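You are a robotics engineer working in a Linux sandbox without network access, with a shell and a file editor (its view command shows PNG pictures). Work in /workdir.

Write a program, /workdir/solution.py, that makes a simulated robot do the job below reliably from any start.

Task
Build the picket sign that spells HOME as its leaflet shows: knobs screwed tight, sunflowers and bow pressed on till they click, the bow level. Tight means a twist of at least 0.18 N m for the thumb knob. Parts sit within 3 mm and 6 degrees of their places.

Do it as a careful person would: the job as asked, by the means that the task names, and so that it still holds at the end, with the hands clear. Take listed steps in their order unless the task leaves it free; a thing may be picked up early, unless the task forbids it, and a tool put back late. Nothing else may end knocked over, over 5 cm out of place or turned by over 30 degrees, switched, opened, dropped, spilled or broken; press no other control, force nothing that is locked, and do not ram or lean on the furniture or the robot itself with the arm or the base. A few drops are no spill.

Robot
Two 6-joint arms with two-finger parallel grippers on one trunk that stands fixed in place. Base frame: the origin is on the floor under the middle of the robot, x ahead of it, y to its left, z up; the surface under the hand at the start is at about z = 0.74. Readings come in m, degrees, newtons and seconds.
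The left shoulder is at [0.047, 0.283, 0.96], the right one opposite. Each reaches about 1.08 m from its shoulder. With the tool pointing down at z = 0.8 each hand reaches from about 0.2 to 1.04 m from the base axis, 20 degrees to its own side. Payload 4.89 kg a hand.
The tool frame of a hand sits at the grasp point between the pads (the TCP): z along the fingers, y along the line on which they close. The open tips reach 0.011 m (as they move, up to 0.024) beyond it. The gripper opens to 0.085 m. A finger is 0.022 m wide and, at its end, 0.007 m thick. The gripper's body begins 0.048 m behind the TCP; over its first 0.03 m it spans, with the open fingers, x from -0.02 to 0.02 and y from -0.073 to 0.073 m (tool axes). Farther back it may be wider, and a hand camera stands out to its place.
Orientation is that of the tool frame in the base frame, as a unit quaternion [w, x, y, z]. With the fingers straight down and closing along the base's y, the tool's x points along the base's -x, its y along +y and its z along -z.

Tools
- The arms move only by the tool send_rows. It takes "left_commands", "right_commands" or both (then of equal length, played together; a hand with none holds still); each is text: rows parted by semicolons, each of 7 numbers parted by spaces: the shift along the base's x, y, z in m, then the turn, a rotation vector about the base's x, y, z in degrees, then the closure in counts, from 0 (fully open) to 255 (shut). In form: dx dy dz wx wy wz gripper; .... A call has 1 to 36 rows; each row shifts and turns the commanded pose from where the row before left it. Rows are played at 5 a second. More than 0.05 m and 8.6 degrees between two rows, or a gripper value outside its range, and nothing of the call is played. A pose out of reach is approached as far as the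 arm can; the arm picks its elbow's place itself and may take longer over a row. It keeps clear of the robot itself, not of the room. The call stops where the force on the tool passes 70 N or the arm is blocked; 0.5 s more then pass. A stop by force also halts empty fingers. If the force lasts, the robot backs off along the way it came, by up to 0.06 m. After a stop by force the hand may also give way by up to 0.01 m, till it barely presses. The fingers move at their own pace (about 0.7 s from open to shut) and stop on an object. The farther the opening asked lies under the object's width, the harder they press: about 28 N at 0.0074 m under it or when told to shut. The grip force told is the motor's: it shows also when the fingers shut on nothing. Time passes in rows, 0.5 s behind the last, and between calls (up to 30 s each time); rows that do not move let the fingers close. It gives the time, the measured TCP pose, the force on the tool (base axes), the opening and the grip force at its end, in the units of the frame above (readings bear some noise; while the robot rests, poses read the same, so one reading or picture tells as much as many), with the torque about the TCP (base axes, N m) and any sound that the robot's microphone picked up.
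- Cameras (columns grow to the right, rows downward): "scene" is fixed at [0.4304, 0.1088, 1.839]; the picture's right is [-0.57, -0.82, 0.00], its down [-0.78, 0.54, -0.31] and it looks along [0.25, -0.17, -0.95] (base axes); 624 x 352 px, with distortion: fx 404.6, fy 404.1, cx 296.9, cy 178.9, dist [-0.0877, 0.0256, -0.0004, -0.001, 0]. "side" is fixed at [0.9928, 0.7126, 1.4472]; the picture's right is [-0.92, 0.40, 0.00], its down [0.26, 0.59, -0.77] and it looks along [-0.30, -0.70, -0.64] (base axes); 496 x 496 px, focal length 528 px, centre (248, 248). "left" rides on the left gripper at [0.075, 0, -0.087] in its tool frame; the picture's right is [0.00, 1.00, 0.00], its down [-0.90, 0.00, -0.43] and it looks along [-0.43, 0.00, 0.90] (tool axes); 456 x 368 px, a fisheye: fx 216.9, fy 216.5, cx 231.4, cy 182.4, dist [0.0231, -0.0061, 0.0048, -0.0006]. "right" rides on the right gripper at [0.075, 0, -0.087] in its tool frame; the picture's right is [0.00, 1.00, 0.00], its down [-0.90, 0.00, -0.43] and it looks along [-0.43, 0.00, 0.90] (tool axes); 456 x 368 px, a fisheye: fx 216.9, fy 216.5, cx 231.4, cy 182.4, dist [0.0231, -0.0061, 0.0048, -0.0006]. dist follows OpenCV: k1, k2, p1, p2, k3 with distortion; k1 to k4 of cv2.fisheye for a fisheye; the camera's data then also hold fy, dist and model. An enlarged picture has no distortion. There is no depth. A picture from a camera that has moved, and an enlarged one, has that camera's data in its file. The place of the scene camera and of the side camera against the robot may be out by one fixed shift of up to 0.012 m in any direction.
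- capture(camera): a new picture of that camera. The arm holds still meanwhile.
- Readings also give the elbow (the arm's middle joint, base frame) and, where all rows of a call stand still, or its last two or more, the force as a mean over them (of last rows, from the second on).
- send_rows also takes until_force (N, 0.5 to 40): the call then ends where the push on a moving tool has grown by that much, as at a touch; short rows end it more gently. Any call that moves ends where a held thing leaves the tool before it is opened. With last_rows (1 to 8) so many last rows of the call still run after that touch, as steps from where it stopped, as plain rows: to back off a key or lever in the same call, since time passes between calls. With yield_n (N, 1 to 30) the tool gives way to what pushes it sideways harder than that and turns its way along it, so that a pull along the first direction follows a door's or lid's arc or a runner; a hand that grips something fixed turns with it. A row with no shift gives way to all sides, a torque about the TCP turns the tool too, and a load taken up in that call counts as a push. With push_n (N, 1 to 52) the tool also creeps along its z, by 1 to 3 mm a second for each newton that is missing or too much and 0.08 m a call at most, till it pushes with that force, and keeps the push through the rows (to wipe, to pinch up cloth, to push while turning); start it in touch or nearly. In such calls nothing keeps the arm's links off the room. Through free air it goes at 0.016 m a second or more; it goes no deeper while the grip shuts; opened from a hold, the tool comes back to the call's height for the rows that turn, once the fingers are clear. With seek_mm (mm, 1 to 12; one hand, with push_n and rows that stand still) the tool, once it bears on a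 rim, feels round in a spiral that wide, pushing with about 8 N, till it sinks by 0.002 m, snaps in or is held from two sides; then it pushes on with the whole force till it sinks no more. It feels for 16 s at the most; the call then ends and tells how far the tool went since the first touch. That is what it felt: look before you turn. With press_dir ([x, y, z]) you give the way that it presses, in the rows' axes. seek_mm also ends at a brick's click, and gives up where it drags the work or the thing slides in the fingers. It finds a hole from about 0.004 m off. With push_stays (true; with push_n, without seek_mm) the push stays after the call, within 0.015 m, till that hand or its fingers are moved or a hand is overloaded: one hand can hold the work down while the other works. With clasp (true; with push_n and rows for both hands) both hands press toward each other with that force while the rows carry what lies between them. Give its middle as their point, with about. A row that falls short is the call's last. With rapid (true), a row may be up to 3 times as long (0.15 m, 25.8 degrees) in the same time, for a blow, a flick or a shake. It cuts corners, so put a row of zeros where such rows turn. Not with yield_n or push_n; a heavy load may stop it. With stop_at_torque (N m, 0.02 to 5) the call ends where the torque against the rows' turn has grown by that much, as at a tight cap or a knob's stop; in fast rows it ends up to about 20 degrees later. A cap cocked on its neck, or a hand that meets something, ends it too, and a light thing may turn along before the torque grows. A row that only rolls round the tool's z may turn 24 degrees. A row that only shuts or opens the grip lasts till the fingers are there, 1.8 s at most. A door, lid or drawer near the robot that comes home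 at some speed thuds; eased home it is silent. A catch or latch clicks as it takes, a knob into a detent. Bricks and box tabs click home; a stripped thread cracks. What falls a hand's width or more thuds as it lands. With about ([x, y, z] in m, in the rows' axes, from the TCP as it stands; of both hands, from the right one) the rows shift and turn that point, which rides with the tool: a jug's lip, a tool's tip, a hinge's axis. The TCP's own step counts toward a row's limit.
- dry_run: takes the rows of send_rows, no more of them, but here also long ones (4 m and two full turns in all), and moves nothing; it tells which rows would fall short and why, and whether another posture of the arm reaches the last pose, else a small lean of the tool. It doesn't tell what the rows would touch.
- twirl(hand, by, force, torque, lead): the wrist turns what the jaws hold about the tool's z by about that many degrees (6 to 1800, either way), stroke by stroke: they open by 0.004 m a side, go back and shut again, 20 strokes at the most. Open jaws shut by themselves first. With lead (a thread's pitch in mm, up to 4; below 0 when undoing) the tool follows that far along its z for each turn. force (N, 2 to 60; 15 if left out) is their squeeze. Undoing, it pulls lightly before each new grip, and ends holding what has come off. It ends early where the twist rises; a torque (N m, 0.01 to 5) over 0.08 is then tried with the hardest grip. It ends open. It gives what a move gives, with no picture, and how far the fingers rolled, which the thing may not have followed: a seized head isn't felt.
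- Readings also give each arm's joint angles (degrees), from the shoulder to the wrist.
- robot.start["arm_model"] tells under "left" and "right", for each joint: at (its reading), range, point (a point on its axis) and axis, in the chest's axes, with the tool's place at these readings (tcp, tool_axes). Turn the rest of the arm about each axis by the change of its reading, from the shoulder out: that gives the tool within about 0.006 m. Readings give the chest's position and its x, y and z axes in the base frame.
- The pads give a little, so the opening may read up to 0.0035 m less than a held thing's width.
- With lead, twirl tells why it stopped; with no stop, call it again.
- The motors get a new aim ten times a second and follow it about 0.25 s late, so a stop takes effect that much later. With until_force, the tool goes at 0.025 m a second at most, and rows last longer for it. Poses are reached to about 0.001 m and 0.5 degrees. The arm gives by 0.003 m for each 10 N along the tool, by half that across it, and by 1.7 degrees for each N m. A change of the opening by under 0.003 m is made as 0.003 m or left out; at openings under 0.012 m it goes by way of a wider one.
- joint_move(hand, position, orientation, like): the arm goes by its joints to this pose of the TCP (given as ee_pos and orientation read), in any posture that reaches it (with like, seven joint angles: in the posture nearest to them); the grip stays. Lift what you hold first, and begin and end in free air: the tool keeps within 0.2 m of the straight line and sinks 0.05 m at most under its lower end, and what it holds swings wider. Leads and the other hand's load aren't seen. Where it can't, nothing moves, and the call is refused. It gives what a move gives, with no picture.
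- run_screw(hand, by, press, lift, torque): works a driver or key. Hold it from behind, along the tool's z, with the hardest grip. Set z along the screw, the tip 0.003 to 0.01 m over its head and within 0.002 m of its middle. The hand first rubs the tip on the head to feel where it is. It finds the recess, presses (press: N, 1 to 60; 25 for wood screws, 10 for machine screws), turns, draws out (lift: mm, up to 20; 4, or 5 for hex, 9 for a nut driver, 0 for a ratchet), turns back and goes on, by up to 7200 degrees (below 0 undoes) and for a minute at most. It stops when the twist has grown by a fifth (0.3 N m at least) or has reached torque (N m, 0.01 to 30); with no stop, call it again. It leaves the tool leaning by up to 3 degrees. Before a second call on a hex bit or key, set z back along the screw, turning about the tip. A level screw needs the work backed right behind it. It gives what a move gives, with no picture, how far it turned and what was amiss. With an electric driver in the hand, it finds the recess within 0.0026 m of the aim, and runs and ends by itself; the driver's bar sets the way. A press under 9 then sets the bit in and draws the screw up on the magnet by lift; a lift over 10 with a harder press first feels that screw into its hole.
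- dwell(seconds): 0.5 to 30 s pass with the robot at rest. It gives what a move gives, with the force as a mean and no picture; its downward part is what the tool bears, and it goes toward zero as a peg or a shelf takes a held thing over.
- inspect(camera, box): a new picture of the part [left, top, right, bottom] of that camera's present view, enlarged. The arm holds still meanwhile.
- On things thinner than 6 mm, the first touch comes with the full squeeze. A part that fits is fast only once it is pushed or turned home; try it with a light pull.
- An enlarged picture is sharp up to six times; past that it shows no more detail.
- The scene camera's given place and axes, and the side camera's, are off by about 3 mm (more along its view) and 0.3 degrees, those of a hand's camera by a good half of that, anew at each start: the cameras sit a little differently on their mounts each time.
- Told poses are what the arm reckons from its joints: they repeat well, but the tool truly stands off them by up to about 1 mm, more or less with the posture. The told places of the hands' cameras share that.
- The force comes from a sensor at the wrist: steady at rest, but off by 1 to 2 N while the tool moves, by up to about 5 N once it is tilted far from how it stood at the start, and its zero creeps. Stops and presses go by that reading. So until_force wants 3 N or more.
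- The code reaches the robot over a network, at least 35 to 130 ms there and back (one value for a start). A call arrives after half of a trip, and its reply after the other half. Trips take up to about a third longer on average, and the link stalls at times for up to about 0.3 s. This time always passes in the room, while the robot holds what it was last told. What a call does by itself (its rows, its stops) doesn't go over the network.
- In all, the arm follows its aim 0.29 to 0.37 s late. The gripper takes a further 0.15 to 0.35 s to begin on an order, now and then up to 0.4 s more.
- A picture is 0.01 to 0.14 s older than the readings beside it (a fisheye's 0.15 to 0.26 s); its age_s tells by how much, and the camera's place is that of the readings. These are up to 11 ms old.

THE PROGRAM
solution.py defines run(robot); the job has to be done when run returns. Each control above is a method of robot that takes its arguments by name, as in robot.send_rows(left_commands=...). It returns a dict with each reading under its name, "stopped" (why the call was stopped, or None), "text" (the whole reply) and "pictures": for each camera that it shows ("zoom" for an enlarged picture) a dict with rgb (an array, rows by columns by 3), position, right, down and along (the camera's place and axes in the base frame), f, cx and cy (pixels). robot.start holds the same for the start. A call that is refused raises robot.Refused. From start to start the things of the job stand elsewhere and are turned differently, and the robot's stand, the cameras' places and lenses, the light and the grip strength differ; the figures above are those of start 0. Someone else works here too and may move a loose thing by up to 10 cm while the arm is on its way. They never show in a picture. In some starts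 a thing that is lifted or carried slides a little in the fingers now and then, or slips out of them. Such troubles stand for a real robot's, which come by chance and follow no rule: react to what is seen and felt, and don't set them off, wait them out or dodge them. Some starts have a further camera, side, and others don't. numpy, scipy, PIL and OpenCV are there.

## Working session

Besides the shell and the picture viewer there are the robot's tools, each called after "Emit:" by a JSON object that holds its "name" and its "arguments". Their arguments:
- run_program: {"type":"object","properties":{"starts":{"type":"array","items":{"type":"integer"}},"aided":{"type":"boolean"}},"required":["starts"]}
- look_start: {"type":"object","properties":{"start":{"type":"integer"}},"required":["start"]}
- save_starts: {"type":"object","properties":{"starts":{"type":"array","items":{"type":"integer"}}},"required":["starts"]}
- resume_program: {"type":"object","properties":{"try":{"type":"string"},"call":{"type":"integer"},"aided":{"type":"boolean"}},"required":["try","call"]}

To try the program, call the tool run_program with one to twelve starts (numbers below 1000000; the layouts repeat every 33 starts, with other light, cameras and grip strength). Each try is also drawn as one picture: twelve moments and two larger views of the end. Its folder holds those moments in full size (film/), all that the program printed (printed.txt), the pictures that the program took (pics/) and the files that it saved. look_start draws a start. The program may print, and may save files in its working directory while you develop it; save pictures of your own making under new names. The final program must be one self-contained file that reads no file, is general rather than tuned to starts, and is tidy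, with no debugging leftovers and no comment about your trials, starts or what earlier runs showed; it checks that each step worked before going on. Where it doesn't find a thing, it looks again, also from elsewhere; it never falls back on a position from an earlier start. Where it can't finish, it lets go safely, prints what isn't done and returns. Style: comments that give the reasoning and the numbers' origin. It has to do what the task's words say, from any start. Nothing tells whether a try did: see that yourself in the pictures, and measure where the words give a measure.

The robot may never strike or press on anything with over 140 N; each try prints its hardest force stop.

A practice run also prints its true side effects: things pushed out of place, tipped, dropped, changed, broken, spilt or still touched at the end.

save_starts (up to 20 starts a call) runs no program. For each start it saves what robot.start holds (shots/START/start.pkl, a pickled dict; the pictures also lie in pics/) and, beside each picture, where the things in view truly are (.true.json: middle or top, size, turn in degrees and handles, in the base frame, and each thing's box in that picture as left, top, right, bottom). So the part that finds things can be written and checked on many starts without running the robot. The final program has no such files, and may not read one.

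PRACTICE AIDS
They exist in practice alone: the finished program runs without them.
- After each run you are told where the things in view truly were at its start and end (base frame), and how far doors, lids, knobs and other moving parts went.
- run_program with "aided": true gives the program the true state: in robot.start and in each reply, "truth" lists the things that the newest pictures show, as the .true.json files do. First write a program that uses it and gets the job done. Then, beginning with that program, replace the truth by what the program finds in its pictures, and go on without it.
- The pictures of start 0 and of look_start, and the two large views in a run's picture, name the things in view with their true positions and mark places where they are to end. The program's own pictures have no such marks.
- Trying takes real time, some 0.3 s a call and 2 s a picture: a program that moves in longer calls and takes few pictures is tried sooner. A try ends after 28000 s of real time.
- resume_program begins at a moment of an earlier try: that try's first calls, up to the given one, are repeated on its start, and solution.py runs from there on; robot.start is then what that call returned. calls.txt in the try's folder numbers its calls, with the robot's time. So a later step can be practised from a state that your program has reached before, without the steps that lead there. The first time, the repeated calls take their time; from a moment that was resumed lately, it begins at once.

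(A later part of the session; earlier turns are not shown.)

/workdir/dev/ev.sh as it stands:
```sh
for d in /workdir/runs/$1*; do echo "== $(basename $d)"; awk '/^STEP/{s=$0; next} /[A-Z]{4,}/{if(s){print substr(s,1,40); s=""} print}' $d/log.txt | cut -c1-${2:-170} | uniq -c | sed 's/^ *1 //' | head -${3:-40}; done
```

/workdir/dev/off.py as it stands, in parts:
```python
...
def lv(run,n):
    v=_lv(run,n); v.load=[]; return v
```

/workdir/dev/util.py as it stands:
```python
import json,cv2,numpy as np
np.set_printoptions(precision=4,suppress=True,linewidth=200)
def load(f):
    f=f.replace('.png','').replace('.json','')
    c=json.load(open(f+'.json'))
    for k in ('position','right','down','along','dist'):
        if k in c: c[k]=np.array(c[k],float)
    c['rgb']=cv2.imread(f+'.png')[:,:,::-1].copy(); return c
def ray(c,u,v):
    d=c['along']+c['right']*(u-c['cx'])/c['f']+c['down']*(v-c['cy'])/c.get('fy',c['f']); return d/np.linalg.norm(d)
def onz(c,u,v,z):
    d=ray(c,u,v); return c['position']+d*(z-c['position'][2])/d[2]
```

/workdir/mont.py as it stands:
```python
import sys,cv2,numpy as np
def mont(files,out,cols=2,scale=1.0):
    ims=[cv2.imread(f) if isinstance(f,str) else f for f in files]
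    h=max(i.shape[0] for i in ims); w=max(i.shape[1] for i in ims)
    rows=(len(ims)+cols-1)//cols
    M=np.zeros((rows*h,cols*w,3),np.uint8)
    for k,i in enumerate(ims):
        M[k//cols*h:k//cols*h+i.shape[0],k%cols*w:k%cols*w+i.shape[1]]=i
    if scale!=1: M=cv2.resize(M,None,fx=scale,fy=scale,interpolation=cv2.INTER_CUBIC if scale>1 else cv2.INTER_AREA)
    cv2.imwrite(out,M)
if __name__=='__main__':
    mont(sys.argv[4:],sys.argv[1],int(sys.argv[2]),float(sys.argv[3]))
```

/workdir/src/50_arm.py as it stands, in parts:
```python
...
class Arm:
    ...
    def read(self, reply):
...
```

Emit:
{"name": "run_program", "arguments": {"starts": [36,40,42,44,45,47,49,50,51,52,66,67]}}

```text
start 36: the program ran to its end; ended at 1800 s after 827 calls; force stops 0; side effects: none; picture: runs/025_start36/film.png
truly, at the start (base frame, m): sign back middle [0.7, -0.015, 0.769], turned -90.0 degrees; white picket middle [0.646, 0.37, 0.765], turned -90.0 degrees; green picket middle [0.646, 0.285, 0.765], turned -90.0 degrees; white picket middle [0.647, -0.315, 0.765], turned -90.0 degrees; green picket middle [0.769, -0.443, 0.757], turned -59.0 degrees; cross rail middle [0.547, -0.015, 0.761], turned -90.0 degrees; cross rail middle [0.85, -0.015, 0.761], turned -90.0 degrees; letter h plaque middle [0.82, 0.285, 0.757], turned -90.0 degrees; wreath plaque middle [0.799, 0.382, 0.765], turned 13.0 degrees; letter m plaque middle [0.957, -0.291, 0.748], turned -67.0 degrees; letter e plaque middle [0.841, -0.29, 0.757], turned -126.0 degrees; thumb knob middle [0.626, 0.164, 0.758], turned 75.0 degrees; sunflower button middle [0.69, 0.195, 0.759], turned -90.0 degrees; thumb knob middle [0.516, 0.213, 0.758], turned 157.0 degrees; sunflower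 button middle [0.747, 0.219, 0.759], turned -38.0 degrees; thumb knob middle [0.528, -0.217, 0.758], turned -104.0 degrees
truly, at the end (base frame, m): sign back middle [0.699, -0.013, 0.769], turned -90.0 degrees; white picket middle [0.698, 0.086, 0.771], turned -90.0 degrees; green picket middle [0.697, 0.02, 0.771], turned -90.0 degrees; white picket middle [0.698, -0.046, 0.771], turned -90.0 degrees; green picket middle [0.697, -0.112, 0.771], turned -90.0 degrees; cross rail middle [0.624, -0.013, 0.776], turned -90.0 degrees; cross rail middle [0.748, -0.012, 0.776], turned -90.0 degrees; letter h plaque middle [0.687, 0.086, 0.78], turned -90.0 degrees; wreath plaque middle [0.686, 0.02, 0.788], turned -89.0 degrees; letter m plaque middle [0.686, -0.046, 0.78], turned -90.0 degrees; letter e plaque middle [0.685, -0.113, 0.78], turned -90.0 degrees; thumb knob middle [0.748, 0.086, 0.79], turned 55.0 degrees; sunflower button middle [0.748, 0.02, 0.792], turned -90.0 degrees; thumb knob middle [0.624, 0.086, 0.79], turned 138.0 degrees; sunflower button middle [0.624, 0.02, 0.792], turned -38.0 degrees; thumb knob middle [0.748, -0.112, 0.79], turned -127.0 degrees
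The sign is finished.

start 40: the program ran to its end; ended at 1930 s after 890 calls; force stops 0; side effects: none; picture: runs/025_start40/film.png
truly, at the start (base frame, m): sign back middle [0.65, -0.015, 0.769], turned -90.0 degrees; white picket middle [0.596, 0.37, 0.765], turned -90.0 degrees; green picket middle [0.596, 0.285, 0.765], turned -90.0 degrees; white picket middle [0.596, -0.315, 0.765], turned -90.0 degrees; green picket middle [0.596, -0.4, 0.765], turned -90.0 degrees; cross rail middle [0.497, -0.015, 0.761], turned -90.0 degrees; cross rail middle [0.8, -0.015, 0.761], turned -90.0 degrees; letter h plaque middle [0.77, 0.285, 0.757], turned -90.0 degrees; wreath plaque middle [0.77, 0.37, 0.765], turned -90.0 degrees; letter m plaque middle [0.889, -0.268, 0.748], turned 39.0 degrees; letter e plaque middle [0.809, -0.438, 0.757], turned -147.0 degrees; thumb knob middle [0.641, 0.228, 0.758], turned 59.0 degrees; sunflower button middle [0.634, 0.171, 0.759], turned 132.0 degrees; thumb knob middle [0.575, 0.195, 0.758], turned -90.0 degrees; sunflower button middle [0.704, 0.221, 0.759], turned -176.0 degrees; thumb knob middle [0.474, -0.229, 0.758], turned 136.0 degrees
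truly, at the end (base frame, m): sign back middle [0.649, -0.014, 0.769], turned -90.0 degrees; white picket middle [0.647, 0.085, 0.771], turned -90.0 degrees; green picket middle [0.647, 0.019, 0.771], turned -90.0 degrees; white picket middle [0.647, -0.047, 0.771], turned -90.0 degrees; green picket middle [0.646, -0.114, 0.771], turned -90.0 degrees; cross rail middle [0.574, -0.014, 0.776], turned -90.0 degrees; cross rail middle [0.697, -0.014, 0.776], turned -90.0 degrees; letter h plaque middle [0.635, 0.084, 0.78], turned -90.0 degrees; wreath plaque middle [0.636, 0.019, 0.788], turned -91.0 degrees; letter m plaque middle [0.636, -0.047, 0.78], turned -90.0 degrees; letter e plaque middle [0.634, -0.114, 0.78], turned -90.0 degrees; thumb knob middle [0.698, 0.085, 0.79], turned 38.0 degrees; sunflower button middle [0.698, 0.019, 0.792], turned 132.0 degrees; thumb knob middle [0.574, 0.085, 0.79], turned -108.0 degrees; sunflower button middle [0.574, 0.019, 0.792], turned 165.0 degrees; thumb knob middle [0.573, -0.113, 0.79], turned 120.0 degrees
The sign is finished.

start 42: the program ran to its end; ended at 1785 s after 851 calls; force stops 0; side effects: none; picture: runs/025_start42/film.png
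truly, at the start (base frame, m): sign back middle [0.65, -0.065, 0.769], turned -90.0 degrees; white picket middle [0.596, 0.32, 0.765], turned -90.0 degrees; green picket middle [0.596, 0.235, 0.765], turned -90.0 degrees; white picket middle [0.596, -0.365, 0.765], turned -90.0 degrees; green picket middle [0.596, -0.45, 0.765], turned -90.0 degrees; cross rail middle [0.497, -0.065, 0.761], turned -90.0 degrees; cross rail middle [0.8, -0.065, 0.761], turned -90.0 degrees; letter h plaque middle [0.832, 0.229, 0.756], turned 156.0 degrees; wreath plaque middle [0.822, 0.32, 0.765], turned -117.0 degrees; letter m plaque middle [0.746, -0.399, 0.757], turned -2.0 degrees; letter e plaque middle [0.832, -0.349, 0.756], turned -57.0 degrees; thumb knob middle [0.503, 0.178, 0.758], turned 94.0 degrees; sunflower button middle [0.64, 0.145, 0.759], turned -90.0 degrees; thumb knob middle [0.551, 0.113, 0.758], turned -97.0 degrees; sunflower button middle [0.705, 0.145, 0.759], turned -90.0 degrees; thumb knob middle [0.471, -0.261, 0.758], turned 34.0 degrees
truly, at the end (base frame, m): sign back middle [0.649, -0.062, 0.769], turned -90.0 degrees; white picket middle [0.648, 0.037, 0.771], turned -90.0 degrees; green picket middle [0.648, -0.029, 0.771], turned -90.0 degrees; white picket middle [0.647, -0.095, 0.771], turned -90.0 degrees; green picket middle [0.647, -0.161, 0.771], turned -90.0 degrees; cross rail middle [0.574, -0.062, 0.776], turned -90.0 degrees; cross rail middle [0.698, -0.063, 0.776], turned -90.0 degrees; letter h plaque middle [0.636, 0.037, 0.78], turned 90.0 degrees; wreath plaque middle [0.636, -0.03, 0.788], turned -90.0 degrees; letter m plaque middle [0.636, -0.095, 0.78], turned -90.0 degrees; letter e plaque middle [0.636, -0.161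, 0.78], turned -90.0 degrees; thumb knob middle [0.574, 0.037, 0.79], turned 75.0 degrees; sunflower button middle [0.574, -0.029, 0.792], turned -90.0 degrees; thumb knob middle [0.698, 0.037, 0.79], turned -112.0 degrees; sunflower button middle [0.698, -0.029, 0.792], turned -90.0 degrees; thumb knob middle [0.574, -0.161, 0.79], turned 8.0 degrees
The sign is finished.

start 44: the program ran to its end; ended at 1863 s after 823 calls; force stops 0; side effects: none; picture: runs/025_start44/film.png
truly, at the start (base frame, m): sign back middle [0.75, -0.065, 0.769], turned -90.0 degrees; white picket middle [0.657, 0.332, 0.762], turned -72.0 degrees; green picket middle [0.696, 0.235, 0.765], turned -90.0 degrees; white picket middle [0.696, -0.365, 0.765], turned -90.0 degrees; green picket middle [0.654, -0.49, 0.759], turned 118.0 degrees; cross rail middle [0.597, -0.065, 0.761], turned -90.0 degrees; cross rail middle [0.9, -0.065, 0.761], turned -90.0 degrees; letter h plaque middle [0.902, 0.239, 0.757], turned 144.0 degrees; wreath plaque middle [0.898, 0.337, 0.765], turned 171.0 degrees; letter m plaque middle [0.95, -0.41, 0.753], turned -7.0 degrees; letter e plaque middle [0.851, -0.443, 0.757], turned 167.0 degrees; thumb knob middle [0.587, 0.17, 0.758], turned -8.0 degrees; sunflower button middle [0.74, 0.145, 0.759], turned -90.0 degrees; thumb knob middle [0.651, 0.175, 0.758], turned -171.0 degrees; sunflower button middle [0.805, 0.145, 0.759], turned -90.0 degrees; thumb knob middle [0.613, -0.294, 0.758], turned 146.0 degrees
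truly, at the end (base frame, m): sign back middle [0.749, -0.064, 0.769], turned -90.0 degrees; white picket middle [0.747, 0.035, 0.771], turned -90.0 degrees; green picket middle [0.747, -0.031, 0.771], turned -90.0 degrees; white picket middle [0.746, -0.097, 0.771], turned -91.0 degrees; green picket middle [0.747, -0.162, 0.771], turned -91.0 degrees; cross rail middle [0.674, -0.063, 0.776], turned -90.0 degrees; cross rail middle [0.798, -0.064, 0.776], turned -90.0 degrees; letter h plaque middle [0.736, 0.035, 0.78], turned 90.0 degrees; wreath plaque middle [0.735, -0.03, 0.788], turned -90.0 degrees; letter m plaque middle [0.735, -0.096, 0.78], turned -91.0 degrees; letter e plaque middle [0.736, -0.162, 0.78], turned -91.0 degrees; thumb knob middle [0.674, 0.036, 0.79], turned -37.0 degrees; sunflower button middle [0.674, -0.03, 0.792], turned -91.0 degrees; thumb knob middle [0.798, 0.035, 0.79], turned 168.0 degrees; sunflower button middle [0.798, -0.031, 0.792], turned -91.0 degrees; thumb knob middle [0.673, -0.162, 0.79], turned 119.0 degrees
The sign is finished.

start 45: the program ran to its end; ended at 1812 s after 840 calls; force stops 0; side effects: none; picture: runs/025_start45/film.png
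truly, at the start (base frame, m): sign back middle [0.65, -0.015, 0.769], turned -90.0 degrees; white picket middle [0.596, 0.37, 0.765], turned -90.0 degrees; green picket middle [0.596, 0.285, 0.765], turned -90.0 degrees; white picket middle [0.596, -0.315, 0.765], turned -90.0 degrees; green picket middle [0.596, -0.4, 0.765], turned -90.0 degrees; cross rail middle [0.497, -0.015, 0.761], turned -90.0 degrees; cross rail middle [0.8, -0.015, 0.761], turned -90.0 degrees; letter h plaque middle [0.77, 0.285, 0.757], turned -90.0 degrees; wreath plaque middle [0.791, 0.385, 0.765], turned -159.0 degrees; letter m plaque middle [0.806, -0.443, 0.757], turned 168.0 degrees; letter e plaque middle [0.831, -0.315, 0.756], turned 81.0 degrees; thumb knob middle [0.505, 0.228, 0.758], turned 13.0 degrees; sunflower button middle [0.64, 0.195, 0.759], turned -90.0 degrees; thumb knob middle [0.494, 0.173, 0.758], turned 106.0 degrees; sunflower button middle [0.705, 0.195, 0.759], turned -90.0 degrees; thumb knob middle [0.477, -0.25, 0.758], turned 148.0 degrees
truly, at the end (base frame, m): sign back middle [0.65, -0.014, 0.769], turned -90.0 degrees; white picket middle [0.649, 0.084, 0.771], turned -90.0 degrees; green picket middle [0.649, 0.018, 0.771], turned -90.0 degrees; white picket middle [0.648, -0.048, 0.771], turned -90.0 degrees; green picket middle [0.647, -0.113, 0.771], turned -90.0 degrees; cross rail middle [0.575, -0.015, 0.776], turned -90.0 degrees; cross rail middle [0.699, -0.015, 0.776], turned -91.0 degrees; letter h plaque middle [0.638, 0.083, 0.78], turned -90.0 degrees; wreath plaque middle [0.637, 0.018, 0.788], turned -90.0 degrees; letter m plaque middle [0.636, -0.048, 0.78], turned -90.0 degrees; letter e plaque middle [0.636, -0.113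, 0.78], turned -90.0 degrees; thumb knob middle [0.575, 0.085, 0.79], turned -12.0 degrees; sunflower button middle [0.574, 0.019, 0.792], turned -91.0 degrees; thumb knob middle [0.699, 0.084, 0.79], turned 79.0 degrees; sunflower button middle [0.698, 0.018, 0.792], turned -98.0 degrees; thumb knob middle [0.574, -0.113, 0.79], turned 122.0 degrees
The sign is finished.

start 47: the program ran to its end; ended at 1903 s after 881 calls; force stops 0; side effects: none; picture: runs/025_start47/film.png
truly, at the start (base frame, m): sign back middle [0.55, 0.035, 0.769], turned -90.0 degrees; white picket middle [0.497, 0.42, 0.765], turned -90.0 degrees; green picket middle [0.497, 0.335, 0.765], turned -90.0 degrees; white picket middle [0.497, -0.265, 0.765], turned -90.0 degrees; green picket middle [0.51, -0.354, 0.765], turned -96.0 degrees; cross rail middle [0.397, 0.035, 0.761], turned -90.0 degrees; cross rail middle [0.7, 0.035, 0.761], turned -90.0 degrees; letter h plaque middle [0.721, 0.333, 0.757], turned 2.0 degrees; wreath plaque middle [0.701, 0.423, 0.765], turned -143.0 degrees; letter m plaque middle [0.68, -0.394, 0.757], turned -115.0 degrees; letter e plaque middle [0.709, -0.268, 0.757], turned 51.0 degrees; thumb knob middle [0.375, 0.278, 0.758], turned -127.0 degrees; sunflower button middle [0.381, 0.203, 0.759], turned 90.0 degrees; thumb knob middle [0.485, 0.278, 0.758], turned -172.0 degrees; sunflower button middle [0.597, 0.224, 0.759], turned -96.0 degrees; thumb knob middle [0.378, -0.17, 0.758], turned -149.0 degrees
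truly, at the end (base frame, m): sign back middle [0.549, 0.035, 0.769], turned -90.0 degrees; white picket middle [0.548, 0.134, 0.771], turned -91.0 degrees; green picket middle [0.547, 0.069, 0.771], turned -90.0 degrees; white picket middle [0.547, 0.002, 0.771], turned -90.0 degrees; green picket middle [0.547, -0.064, 0.771], turned -90.0 degrees; cross rail middle [0.474, 0.035, 0.776], turned -90.0 degrees; cross rail middle [0.598, 0.035, 0.776], turned -90.0 degrees; letter h plaque middle [0.537, 0.135, 0.78], turned 89.0 degrees; wreath plaque middle [0.535, 0.069, 0.788], turned -90.0 degrees; letter m plaque middle [0.536, 0.003, 0.78], turned -91.0 degrees; letter e plaque middle [0.535, -0.064, 0.78], turned -90.0 degrees; thumb knob middle [0.474, 0.135, 0.79], turned -149.0 degrees; sunflower button middle [0.474, 0.069, 0.792], turned 90.0 degrees; thumb knob middle [0.598, 0.134, 0.79], turned 164.0 degrees; sunflower button middle [0.598, 0.068, 0.792], turned -97.0 degrees; thumb knob middle [0.473, -0.063, 0.79], turned -174.0 degrees
The sign is finished.

start 49: the program ran to its end; ended at 1849 s after 833 calls; force stops 0; side effects: none; picture: runs/025_start49/film.png
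truly, at the start (base frame, m): sign back middle [0.7, 0.035, 0.769], turned -90.0 degrees; white picket middle [0.658, 0.434, 0.765], turned -72.0 degrees; green picket middle [0.646, 0.335, 0.765], turned -90.0 degrees; white picket middle [0.646, -0.265, 0.765], turned -90.0 degrees; green picket middle [0.658, -0.388, 0.759], turned 68.0 degrees; cross rail middle [0.547, 0.035, 0.761], turned -90.0 degrees; cross rail middle [0.85, 0.035, 0.761], turned -90.0 degrees; letter h plaque middle [0.82, 0.335, 0.757], turned -90.0 degrees; wreath plaque middle [0.85, 0.435, 0.765], turned 71.0 degrees; letter m plaque middle [0.997, -0.242, 0.748], turned -155.0 degrees; letter e plaque middle [0.82, -0.198, 0.757], turned 73.0 degrees; thumb knob middle [0.572, 0.262, 0.758], turned -36.0 degrees; sunflower button middle [0.686, 0.262, 0.759], turned -84.0 degrees; thumb knob middle [0.625, 0.245, 0.758], turned -90.0 degrees; sunflower button middle [0.755, 0.245, 0.759], turned -90.0 degrees; thumb knob middle [0.533, -0.197, 0.758], turned -78.0 degrees
truly, at the end (base frame, m): sign back middle [0.699, 0.037, 0.769], turned -90.0 degrees; white picket middle [0.698, 0.136, 0.771], turned -90.0 degrees; green picket middle [0.698, 0.07, 0.771], turned -90.0 degrees; white picket middle [0.697, 0.005, 0.771], turned -90.0 degrees; green picket middle [0.697, -0.061, 0.771], turned -90.0 degrees; cross rail middle [0.624, 0.037, 0.776], turned -90.0 degrees; cross rail middle [0.748, 0.037, 0.776], turned -90.0 degrees; letter h plaque middle [0.686, 0.137, 0.78], turned -90.0 degrees; wreath plaque middle [0.686, 0.069, 0.788], turned -90.0 degrees; letter m plaque middle [0.686, 0.005, 0.78], turned -90.0 degrees; letter e plaque middle [0.686, -0.061, 0.78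], turned -90.0 degrees; thumb knob middle [0.624, 0.136, 0.79], turned -61.0 degrees; sunflower button middle [0.624, 0.07, 0.792], turned -83.0 degrees; thumb knob middle [0.748, 0.136, 0.79], turned -111.0 degrees; sunflower button middle [0.748, 0.07, 0.792], turned -90.0 degrees; thumb knob middle [0.623, -0.062, 0.79], turned -107.0 degrees
The sign is finished.

start 50: the program ran to its end; ended at 1988 s after 945 calls; force stops 0; side effects: none; picture: runs/025_start50/film.png
truly, at the start (base frame, m): sign back middle [0.7, -0.015, 0.769], turned -90.0 degrees; white picket middle [0.646, 0.37, 0.765], turned -90.0 degrees; green picket middle [0.646, 0.285, 0.765], turned -90.0 degrees; white picket middle [0.646, -0.315, 0.765], turned -90.0 degrees; green picket middle [0.646, -0.4, 0.765], turned -90.0 degrees; cross rail middle [0.547, -0.015, 0.761], turned -90.0 degrees; cross rail middle [0.85, -0.015, 0.761], turned -90.0 degrees; letter h plaque middle [0.85, 0.27, 0.757], turned -60.0 degrees; wreath plaque middle [0.809, 0.39, 0.765], turned -151.0 degrees; letter m plaque middle [0.992, -0.354, 0.748], turned -7.0 degrees; letter e plaque middle [0.858, -0.322, 0.757], turned 71.0 degrees; thumb knob middle [0.517, 0.225, 0.758], turned -29.0 degrees; sunflower button middle [0.532, 0.16, 0.759], turned 123.0 degrees; thumb knob middle [0.582, 0.228, 0.758], turned -123.0 degrees; sunflower button middle [0.739, 0.203, 0.759], turned 9.0 degrees; thumb knob middle [0.559, -0.192, 0.758], turned -67.0 degrees
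truly, at the end (base frame, m): sign back middle [0.699, -0.014, 0.769], turned -90.0 degrees; white picket middle [0.698, 0.085, 0.771], turned -90.0 degrees; green picket middle [0.697, 0.019, 0.771], turned -90.0 degrees; white picket middle [0.697, -0.047, 0.771], turned -90.0 degrees; green picket middle [0.697, -0.114, 0.771], turned -90.0 degrees; cross rail middle [0.625, -0.014, 0.776], turned -90.0 degrees; cross rail middle [0.748, -0.014, 0.776], turned -90.0 degrees; letter h plaque middle [0.686, 0.085, 0.78], turned -91.0 degrees; wreath plaque middle [0.685, 0.018, 0.788], turned -90.0 degrees; letter m plaque middle [0.686, -0.047, 0.78], turned -90.0 degrees; letter e plaque middle [0.685, -0.114, 0.78], turned -90.0 degrees; thumb knob middle [0.624, 0.085, 0.79], turned -53.0 degrees; sunflower button middle [0.624, 0.019, 0.792], turned 124.0 degrees; thumb knob middle [0.748, 0.085, 0.79], turned -147.0 degrees; sunflower button middle [0.748, 0.019, 0.792], turned 9.0 degrees; thumb knob middle [0.624, -0.113, 0.79], turned -85.0 degrees
The sign is finished.

start 51: the program ran to its end; ended at 1851 s after 873 calls; force stops 0; side effects: none; picture: runs/025_start51/film.png
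truly, at the start (base frame, m): sign back middle [0.75, -0.115, 0.769], turned -90.0 degrees; white picket middle [0.697, 0.27, 0.765], turned -90.0 degrees; green picket middle [0.697, 0.185, 0.765], turned -90.0 degrees; white picket middle [0.697, -0.415, 0.765], turned -90.0 degrees; green picket middle [0.697, -0.5, 0.765], turned -90.0 degrees; cross rail middle [0.597, -0.115, 0.761], turned -90.0 degrees; cross rail middle [0.9, -0.115, 0.761], turned -90.0 degrees; letter h plaque middle [0.927, 0.165, 0.757], turned -161.0 degrees; wreath plaque middle [0.911, 0.278, 0.765], turned -109.0 degrees; letter m plaque middle [0.897, -0.535, 0.757], turned 22.0 degrees; letter e plaque middle [1.032, -0.411, 0.748], turned -52.0 degrees; thumb knob middle [0.632, 0.077, 0.758], turned 18.0 degrees; sunflower button middle [0.74, 0.095, 0.759], turned -90.0 degrees; thumb knob middle [0.689, 0.123, 0.758], turned 148.0 degrees; sunflower button middle [0.805, 0.095, 0.759], turned -90.0 degrees; thumb knob middle [0.634, -0.351, 0.758], turned 70.0 degrees
truly, at the end (base frame, m): sign back middle [0.749, -0.113, 0.769], turned -90.0 degrees; white picket middle [0.746, -0.014, 0.771], turned -90.0 degrees; green picket middle [0.746, -0.081, 0.771], turned -90.0 degrees; white picket middle [0.748, -0.147, 0.771], turned -90.0 degrees; green picket middle [0.748, -0.212, 0.771], turned -90.0 degrees; cross rail middle [0.673, -0.114, 0.776], turned -90.0 degrees; cross rail middle [0.797, -0.113, 0.776], turned -90.0 degrees; letter h plaque middle [0.735, -0.015, 0.78], turned -90.0 degrees; wreath plaque middle [0.734, -0.081, 0.788], turned -90.0 degrees; letter m plaque middle [0.736, -0.146, 0.78], turned -89.0 degrees; letter e plaque middle [0.736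, -0.212, 0.78], turned -89.0 degrees; thumb knob middle [0.673, -0.015, 0.79], turned -11.0 degrees; sunflower button middle [0.673, -0.081, 0.792], turned -91.0 degrees; thumb knob middle [0.797, -0.014, 0.79], turned 144.0 degrees; sunflower button middle [0.797, -0.08, 0.792], turned -90.0 degrees; thumb knob middle [0.798, -0.212, 0.79], turned 43.0 degrees
The sign is finished.

start 52: the program ran to its end; ended at 1767 s after 846 calls; force stops 0; side effects: none; picture: runs/025_start52/film.png
truly, at the start (base frame, m): sign back middle [0.7, -0.065, 0.769], turned -90.0 degrees; white picket middle [0.646, 0.32, 0.765], turned -90.0 degrees; green picket middle [0.646, 0.235, 0.765], turned -90.0 degrees; white picket middle [0.647, -0.365, 0.765], turned -90.0 degrees; green picket middle [0.647, -0.45, 0.765], turned -90.0 degrees; cross rail middle [0.547, -0.065, 0.761], turned -90.0 degrees; cross rail middle [0.85, -0.065, 0.761], turned -90.0 degrees; letter h plaque middle [0.82, 0.235, 0.757], turned -90.0 degrees; wreath plaque middle [0.855, 0.33, 0.765], turned 73.0 degrees; letter m plaque middle [0.842, -0.417, 0.757], turned -20.0 degrees; letter e plaque middle [0.828, -0.285, 0.757], turned 64.0 degrees; thumb knob middle [0.517, 0.164, 0.758], turned 120.0 degrees; sunflower button middle [0.69, 0.145, 0.759], turned -90.0 degrees; thumb knob middle [0.625, 0.145, 0.758], turned -90.0 degrees; sunflower button middle [0.755, 0.145, 0.759], turned -90.0 degrees; thumb knob middle [0.519, -0.296, 0.758], turned 89.0 degrees
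truly, at the end (base frame, m): sign back middle [0.7, -0.063, 0.769], turned -90.0 degrees; white picket middle [0.699, 0.036, 0.771], turned -91.0 degrees; green picket middle [0.699, -0.031, 0.771], turned -90.0 degrees; white picket middle [0.698, -0.096, 0.771], turned -90.0 degrees; green picket middle [0.698, -0.163, 0.771], turned -90.0 degrees; cross rail middle [0.625, -0.063, 0.776], turned -91.0 degrees; cross rail middle [0.749, -0.064, 0.776], turned -90.0 degrees; letter h plaque middle [0.687, 0.036, 0.78], turned -91.0 degrees; wreath plaque middle [0.688, -0.031, 0.788], turned -90.0 degrees; letter m plaque middle [0.687, -0.096, 0.78], turned -90.0 degrees; letter e plaque middle [0.686, -0.162, 0.78], turned -91.0 degrees; thumb knob middle [0.625, 0.036, 0.79], turned 96.0 degrees; sunflower button middle [0.625, -0.03, 0.792], turned -90.0 degrees; thumb knob middle [0.749, 0.035, 0.79], turned -106.0 degrees; sunflower button middle [0.749, -0.031, 0.792], turned -91.0 degrees; thumb knob middle [0.624, -0.162, 0.79], turned 63.0 degrees
The sign is finished.

start 66: the program ran to its end; ended at 1904 s after 849 calls; force stops 0; side effects: none; picture: runs/025_start66/film.png
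truly, at the start (base frame, m): sign back middle [0.7, -0.015, 0.769], turned -90.0 degrees; white picket middle [0.646, 0.37, 0.765], turned -90.0 degrees; green picket middle [0.646, 0.285, 0.765], turned -90.0 degrees; white picket middle [0.647, -0.315, 0.765], turned -90.0 degrees; green picket middle [0.647, -0.4, 0.765], turned -90.0 degrees; cross rail middle [0.547, -0.015, 0.761], turned -90.0 degrees; cross rail middle [0.85, -0.015, 0.761], turned -90.0 degrees; letter h plaque middle [0.877, 0.279, 0.757], turned 34.0 degrees; wreath plaque middle [0.82, 0.37, 0.765], turned -90.0 degrees; letter m plaque middle [0.843, -0.289, 0.757], turned -79.0 degrees; letter e plaque middle [0.901, -0.382, 0.753], turned -111.0 degrees; thumb knob middle [0.546, 0.159, 0.758], turned -160.0 degrees; sunflower button middle [0.69, 0.195, 0.759], turned -90.0 degrees; thumb knob middle [0.613, 0.221, 0.758], turned -156.0 degrees; sunflower button middle [0.755, 0.195, 0.759], turned -90.0 degrees; thumb knob middle [0.538, -0.21, 0.758], turned -124.0 degrees
truly, at the end (base frame, m): sign back middle [0.699, -0.014, 0.769], turned -90.0 degrees; white picket middle [0.698, 0.085, 0.771], turned -91.0 degrees; green picket middle [0.697, 0.019, 0.771], turned -90.0 degrees; white picket middle [0.697, -0.047, 0.771], turned -90.0 degrees; green picket middle [0.697, -0.113, 0.771], turned -90.0 degrees; cross rail middle [0.623, -0.013, 0.776], turned -91.0 degrees; cross rail middle [0.748, -0.014, 0.776], turned -90.0 degrees; letter h plaque middle [0.686, 0.085, 0.78], turned 89.0 degrees; wreath plaque middle [0.685, 0.018, 0.788], turned -91.0 degrees; letter m plaque middle [0.685, -0.046, 0.78], turned -91.0 degrees; letter e plaque middle [0.685,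 -0.113, 0.78], turned -90.0 degrees; thumb knob middle [0.624, 0.085, 0.79], turned 172.0 degrees; sunflower button middle [0.624, 0.019, 0.792], turned -91.0 degrees; thumb knob middle [0.748, 0.085, 0.79], turned -174.0 degrees; sunflower button middle [0.748, 0.019, 0.792], turned -91.0 degrees; thumb knob middle [0.623, -0.113, 0.79], turned -149.0 degrees
The sign is finished.

start 67: the program ran to its end; ended at 3117 s after 1552 calls; force stops 0; side effects: none; picture: runs/025_start67/film.png
truly, at the start (base frame, m): sign back middle [0.647, 0.021, 0.769], turned -90.0 degrees; white picket middle [0.598, 0.425, 0.765], turned 82.0 degrees; green picket middle [0.607, 0.325, 0.765], turned -98.0 degrees; white picket middle [0.593, -0.279, 0.765], turned -90.0 degrees; green picket middle [0.693, -0.397, 0.761], turned -86.0 degrees; cross rail middle [0.493, 0.021, 0.761], turned -90.0 degrees; cross rail middle [0.796, 0.021, 0.761], turned -90.0 degrees; letter h plaque middle [0.766, 0.321, 0.757], turned -90.0 degrees; wreath plaque middle [0.766, 0.406, 0.765], turned -90.0 degrees; letter m plaque middle [0.869, -0.224, 0.748], turned -88.0 degrees; letter e plaque middle [0.894, -0.359, 0.748], turned 109.0 degrees; thumb knob middle [0.487, 0.191, 0.758], turned -173.0 degrees; sunflower button middle [0.62, 0.203, 0.759], turned 75.0 degrees; thumb knob middle [0.571, 0.231, 0.758], turned -90.0 degrees; sunflower button middle [0.691, 0.247, 0.759], turned -12.0 degrees; thumb knob middle [0.606, -0.174, 0.758], turned 158.0 degrees
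truly, at the end (base frame, m): sign back middle [0.646, 0.022, 0.769], turned -91.0 degrees; white picket middle [0.646, 0.12, 0.771], turned -91.0 degrees; green picket middle [0.645, 0.055, 0.771], turned -91.0 degrees; white picket middle [0.644, -0.011, 0.771], turned -91.0 degrees; green picket middle [0.643, -0.077, 0.771], turned -91.0 degrees; cross rail middle [0.571, 0.022, 0.776], turned -91.0 degrees; cross rail middle [0.695, 0.02, 0.776], turned -91.0 degrees; letter h plaque middle [0.634, 0.121, 0.78], turned -90.0 degrees; wreath plaque middle [0.633, 0.054, 0.788], turned -90.0 degrees; letter m plaque middle [0.632, -0.012, 0.78], turned -91.0 degrees; letter e plaque middle [0.631, -0.077, 0.78], turned -91.0 degrees; thumb knob middle [0.572, 0.121, 0.79], turned 162.0 degrees; sunflower button middle [0.695, 0.054, 0.792], turned 75.0 degrees; thumb knob middle [0.696, 0.12, 0.79], turned -106.0 degrees; sunflower button middle [0.571, 0.055, 0.792], turned -13.0 degrees; thumb knob middle [0.694, -0.078, 0.79], turned 134.0 degrees
Stopped: the bow didn't go on
Not mounted: bow
```

```bash
cd /workdir; sed -n '/STEP 18/,$p' runs/025_start67/log.txt | cut -c1-210 | head -90; grep -E "stock bow" runs/025_start67/log.txt
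```

```text
STEP 18 bow (18.0, 33.0, 34.7) t 1885.5
  MISS 1
  stock back []
  stock rail []
  stock white picket []
  stock green picket []
  stock plaque []
  stock sunflower []
  stock bow []
  stock knob []
  stock back []
  stock rail []
  stock white picket []
  stock green picket []
  stock plaque []
  stock sunflower []
  stock bow []
  stock knob []
  stock back []
  stock rail []
  stock white picket []
  stock green picket []
  stock plaque []
  stock sunflower []
  stock bow []
  stock knob []
    refind []
    refind []
  MISS 2
  stock back []
  stock rail []
  stock white picket []
  stock green picket []
  stock plaque []
  stock sunflower []
  stock bow []
  stock knob []
  stock back []
  stock rail []
  stock white picket []
  stock green picket []
  stock plaque []
  stock sunflower []
  stock bow []
  stock knob []
  stock back []
  stock rail []
  stock white picket []
  stock green picket []
  stock plaque []
  stock sunflower []
  stock bow []
  stock knob []
    refind []
    refind []
  MISS 3
  stock back []
  stock rail []
  stock white picket []
  stock green picket []
  stock plaque []
  stock sunflower []
  stock bow []
  stock knob []
  stock back []
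  stock rail []
  stock white picket []
  stock green picket []
  stock plaque []
  stock sunflower []
  stock bow []
  stock knob []
  stock back []
  stock rail []
  stock white picket []
  stock green picket []
  stock plaque []
  stock sunflower []
  stock bow []
  stock knob []
    refind []
    refind []
  MISS 4
  stock back []
  stock rail []
  stock white picket []
  stock green picket []
  stock plaque []
  stock sunflower []
  stock bow []
  stock bow []
  stock bow []
  stock bow []
  stock bow []
  stock bow []
  stock bow []
  stock bow []
  stock bow []
  stock bow []
  stock bow []
  stock bow []
  stock bow []
  stock bow []
  stock bow []
  stock bow []
  stock bow []
  stock bow []
  stock bow []
  stock bow []
  stock bow []
  stock bow []
  stock bow []
  stock bow []
  stock bow []
  stock bow []
  stock bow []
  stock bow []
  stock bow []
  stock bow []
  stock bow []
  stock bow []
  stock bow []
  stock bow []
  stock bow []
  stock bow []
  stock bow []
  stock bow []
  stock bow []
  stock bow []
  stock bow []
  stock bow []
  stock bow []
  stock bow []
  stock bow []
  stock bow []
```

```bash
cd /workdir && dev/ev.sh 025 170 12 | grep -v "^STEP" | head -90; cat dev/off.py
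```

```text
== 025_start36
== 025_start40
    DROPPED at [633.9 153.1 833.2] tilt 0.3 head 0.31 123.0
    DROPPED at [613.1 233.4 795.7] tilt 14.3 head -177.49 152.2
    PUSHED: height 1.5 off [ 0.17 -0.14] 
    DROPPED at [744.3 274.2 828.3] tilt 0.3 head -0.28 1683.1
== 025_start42
    DROPPED at [608.3 141.6 823.5] tilt 0.1 head 0.49 170.1
    PUSHED: height 5.2 off [-0.09 -0.37] 
== 025_start44
== 025_start45
    MOVED
== 025_start47
    DROPPED at [484.9 419.2 794.2] tilt 0.1 head 0.16 123.1
    DROPPED at [537.2   2.2 769.5] tilt 0.2 head -0.62 273.1
    PUSHED: height 0.5 off [-0.36  0.19] 
== 025_start49
    DROPPED at [626.3  35.7 801. ] tilt 0.4 head -0.70 376.2
    PUSHED: height -0.3 off [ 0.18 -0.02] 
== 025_start50
  plan RESTAGE right (180, 37, 0, [-0.0, 0.0, 0.0]) pitch 60 open 53 cost 5.6 goal [ 615.3 -224.   752.9] tilt 25.0 head -90.06
    DROPPED at [ 756.4 -369.7  832.6] tilt 40.8 head -88.99 1498.8
  plan RESTAGE right (180, 37, 0, [-0.0, -0.0, 0.0]) pitch 50 open 53 cost 4.6 goal [ 615.3 -224.   752.9] tilt 25.0 head 149.94
    WRONG WIDTH
  plan RESTAGE right (210, 37, 0, [-5.6, 0.0, 2.1]) pitch 70 open 45 cost 13.2 goal [ 615.3 -224.   752.9] tilt 25.0 head 177.44
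    BLOCKED 0.007107233281079844 True
  plan RESTAGE right (210, 37, 0, [-5.0, 0.0, 3.2]) pitch 30 open 45 cost 11.0 goal [ 744.  -212.   749.8] tilt 5.0 head 179.91
== 025_start51
    MOVED
  plan RESTAGE right (30, 27.2, 0, [-0.0, 0.0, 0.0]) pitch -10 open 43 cost 1.3 goal [ 636.2 -322.7  749. ] tilt 0.0 head -59.62
== 025_start52
    PUSHED: height 0.2 off [0.46 0.04] 
    PUSHED: height 2.6 off [-0.06 -0.19] 
    MOVED
    MOVED
== 025_start66
      2     MOVED
    MOVED
== 025_start67
  plan RESTAGE right (270, 15.6, 0, [0.0, 0.0, 0.0]) pitch -20 open 32 cost 5.7 goal [ 582. -280.  757.] tilt 0.0 head 0.00
    DROPPED at [ 581.9 -279.9  818.4] tilt 0.2 head -0.17 334.3
    MOVED
    DROPPED at [ 772.4 -191.2  828.8] tilt 0.5 head -90.95 1777.8
    PUSHED: height 5.9 off [0.43 0.61] 
    SEEK: height 5.5 off [-0.97 -0.59] force [-0.2  -0.28  7.19] True 
    SEEK: height 7.5 off [ 1.9  -1.56] force [ 2.45 -0.41  7.68] True 
  MISS 1
  MISS 2
# offline: whole program + helpers; job(run,'09') rebuilds the Job of a checkpoint without a robot
import glob,json,sys,time,pickle,base64
exec(''.join(open(f).read() for f in sorted(glob.glob('/workdir/src/*.py'))))
_t=open('/workdir/dev/vis.py').read().split('\n'); exec('\n'.join(_t[2:]))
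def note(*a,level=1):
    if level==1 and VERB: print(*a)
VERB=True
class _R:
    n=0; Refused=KeyError
    def dry_run(s,**k): return {'text':''}
    def __init__(s): s.start=pickle.load(open('/workdir/shots/0/start.pkl','rb'))
def job(run,name):
    v=VERB; j=restore(_R(),base64.b64encode(open('/workdir/runs/%s/state_%s.pkl'%(run,name),'rb').read()),Job); return j
_lv=lv
def lv(run,n):
    v=_lv(run,n); v.load=[]; return v
```

```bash
cd /workdir && head -30 runs/025_start67/log.txt | cut -c1-250; cat dev/vis.py; cat dev/stock.py; ls runs/025_start67/pics | head -20
```

```text
  stock back [(0.97, [632.0, 20.0], 0.0)]
  stock rail [(0.91, [794.0, 20.0], 2.0), (0.87, [494.0, 20.0], -2.0)]
  stock white picket [(0.93, [578.0, -280.0], 0.0), (0.86, [606.0, 426.0], 175.0)]
  stock green picket [(0.89, [682.0, -400.0], 5.0), (0.89, [594.0, 328.0], 355.0)]
  stock plaque [(0.92, [864.0, -226.0], 0.0), (0.89, [888.0, -360.0], 20.0), (0.89, [762.0, 324.0], 0.0), (0.77, [762.0, 406.0], 0.0)]
  stock sunflower [(0.92, [692.0, -200.0], 0.0), (0.92, [618.0, 204.0], 0.0), (0.86, [690.0, 250.0], 0.0), (0.82, [514.0, -396.0], 0.0)]
  stock bow []
  stock knob [(0.89, [604.0, -176.0], 0.0), (0.82, [486.0, 192.0], 0.0), (0.8, [548.0, -222.0], 0.0), (0.78, [570.0, 232.0], 0.0)]
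  stock back []
  stock rail [(0.91, [794.0, 20.0], 2.0), (0.71, [496.0, 22.0], 2.0)]
  stock white picket [(0.97, [582.0, -280.0], 0.0), (0.88, [608.0, 424.0], 170.0)]
  stock green picket [(0.89, [682.0, -400.0], 5.0), (0.87, [594.0, 328.0], 350.0)]
  stock plaque [(0.92, [864.0, -226.0], 0.0), (0.89, [888.0, -360.0], 20.0), (0.89, [762.0, 324.0], 0.0), (0.77, [762.0, 406.0], 0.0)]
  stock sunflower [(0.92, [692.0, -200.0], 0.0), (0.92, [618.0, 204.0], 0.0), (0.9, [518.0, -396.0], 0.0), (0.86, [690.0, 250.0], 0.0)]
  stock bow []
  stock knob [(0.89, [604.0, -176.0], 0.0), (0.78, [570.0, 232.0], 0.0), (0.77, [486.0, 192.0], 0.0), (0.66, [550.0, -222.0], 0.0)]
  stock back []
  stock rail [(0.91, [794.0, 20.0], 2.0), (0.72, [496.0, 22.0], 2.0)]
  stock white picket [(0.97, [582.0, -280.0], 0.0), (0.89, [608.0, 426.0], 170.0)]
  stock green picket [(0.9, [682.0, -400.0], 5.0), (0.89, [594.0, 328.0], 350.0)]
  stock plaque [(0.92, [864.0, -226.0], 0.0), (0.89, [888.0, -360.0], 20.0), (0.89, [762.0, 324.0], 0.0), (0.77, [762.0, 406.0], 0.0)]
  stock sunflower [(0.93, [622.0, 206.0], 0.0), (0.92, [692.0, -200.0], 0.0), (0.89, [516.0, -396.0], 0.0), (0.86, [690.0, 250.0], 0.0)]
  stock bow []
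  stock knob [(0.86, [488.0, 194.0], 0.0), (0.76, [552.0, -222.0], 0.0), (0.74, [606.0, -176.0], 0.0), (0.71, [570.0, 232.0], 0.0)]
    refind []
    refind []
calibrated right [ 75.54   0.28 -85.11] [-20.   -20.01  88.38] [633.8  21.1 763. ] tilt 0.1 head 0.10 [0.56 0.59 0.52 0.64 0.67 0.63]
    hanger [-0.11  0.05]
calibrated left [ 77.84  -0.62 -90.47] [-19.88 -19.95  88.33] [633.4  21.2 763. ] tilt 0.0 head 0.19 [0.54 0.59 0.59 0.67 0.63 0.53]
    hanger [-0.11 -0.  ]
import glob,json,sys,time
exec(''.join(open(f).read() for f in sorted(glob.glob('/workdir/src/[1-4]*.py'))))
np.set_printoptions(precision=3,suppress=True,linewidth=200)
sys.path.insert(0,'/workdir/dev'); sys.path.insert(0,'/workdir')
from util import load
from mont import mont
import pickle
def mount_of(start,side):
    c=start['pictures'][side]; m=start['arm_model'][side]
    T=frame(start[side+'_ee_pos'],Rotation.from_matrix(np.array(m['tool_axes']).T).as_matrix())
    A=Rotation.from_matrix(np.array([c['right'],c['down'],c['along']]).T).as_matrix()
    return inverse(T)@frame(c['position'],A)
def draw(view,model,pose,others=(),s=2,reach=1.0,grip=False):
    im=cv2.resize(view.rgb.astype(np.uint8)[:,:,::-1],None,fx=s,fy=s,interpolation=cv2.INTER_CUBIC).copy()
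    for L in model.layers:
        p,n=contour(view,L,pose,others)
        if len(p)<4: continue
        o,w=find_edges(view,L,p,n,reach*MM)
        for u,oo,ww in zip(view.project(p),o,w):
            cv2.circle(im,tuple(np.round(((u+.5)*s-.5)*16).astype(int).tolist()),12,(0,255,0) if ww>.3 and abs(oo)<.4*MM*reach else (0,0,255),-1,cv2.LINE_AA,4)
    if grip:
        for so,T in view.gripper:
            w=carry(T,so.corners)
            if (view.local(w)[:,2]>0.005).all(): cv2.polylines(im,[cv2.convexHull(((view.project(w)+.5)*s).astype(np.int32))],True,(255,255,0),1)
    return im
def rect(view,pose,z,hx,hy,res=0.1,grid=5):
    xs=np.arange(hx,-hx,-res); ys=np.arange(hy,-hy,-res)
    P=np.stack(np.broadcast_arrays(xs[:,None],ys[None,:],z),-1)*MM
    im=view.colours(view.project(carry(pose,P))).astype(np.uint8)[:,:,::-1].copy()
    if grid:
        for x in range(-200,201,grid):
            for y in range(-200,201,grid):
                cv2.circle(im,(int(round((hy-y)/res)),int(round((hx-x)/res))),2 if x==0 or y==0 else 1,(255,0,255),-1)
    return im
def show(T): return '%s tilt %.2f head %.2f'%((T[:3,3]*1000).round(2),tilt(T),heading(T))
def lv(run,n):
    d=pickle.load(open(glob.glob('/workdir/runs/%s/v%03d.pkl'%(run,n))[0],'rb'))
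    d['shot']['rgb']=cv2.imdecode(np.frombuffer(d['jpg'],np.uint8),1)
    v=View(d['shot'],d['tool'],d['mount'],d['opening']); v.side=d['side']; v.number=n; v.time=d['time']
    if d['tint'] is not None: v.paint=paint(v,d['tint'])
    return v
def truth(start):
    for cam in ('scene','side'):
        f='/workdir/shots/%d/pics/000_%s.true.json'%(start%33,cam)
        try: yield from json.load(open(f))['things']; return
        except FileNotFoundError: pass
COL={'table':(200,130,60),'board':(110,170,210),'white':(255,255,255),'green':(120,220,120),'leaf':(0,120,0),'brown':(30,50,110),'black':(30,30,30),'yellow':(0,220,255),'red':(0,0,255)}
def planpic(plan):
    im=np.full(plan.seen.shape+(3,),(128,0,128),np.uint8); im[plan.seen]=(128,128,128)
    for k,c in COL.items(): im[plan.masks[k]]=c
    return im
exec(open('/workdir/dev/off.py').read())
import os,re
pat=sys.argv[1]
for d in sorted(glob.glob('/workdir/runs/'+pat)):
    run=os.path.basename(d)
    if not os.path.exists(d+'/state_00.pkl'): continue
    j=job(run,'00'); old=j.loose; j.back=None; views=[lv(run,n) for n in range(6)]
    L=[]
    def note(*a,level=1): L.append(a)
    miss=j.take_stock(views)
    far=[(p.kind,(p.middle[:2]*1000).round()) for p in j.loose if min(np.linalg.norm(p.middle-q.middle) for q in old if q.kind==p.kind)>0.008]
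    print(run,'missing',miss,'new',far,'least',[min([m[0] for m in a[2]],default=0) for a in L])
000_left.json
000_left.png
000_right.json
000_right.png
000_scene.json
000_scene.png
000_side.json
000_side.png
005_left.json
005_left.png
008_left.json
008_left.png
010_left.json
010_left.png
014_right.json
014_right.png
017_right.json
017_right.png
019_right.json
019_right.png
```

```bash
cd /workdir && cat > /tmp/a.py <<'EOF'
exec(open('/workdir/dev/off.py').read())
run='025_start67'
ims=[lv(run,n).rgb.astype(np.uint8)[:,:,::-1] for n in range(6)]
top=np.hstack(ims[:3]); bot=np.hstack(ims[3:])
cv2.imwrite('/workdir/m.png',np.vstack([top,bot]))
EOF
python3 /tmp/a.py
```

```text
(no output)
```

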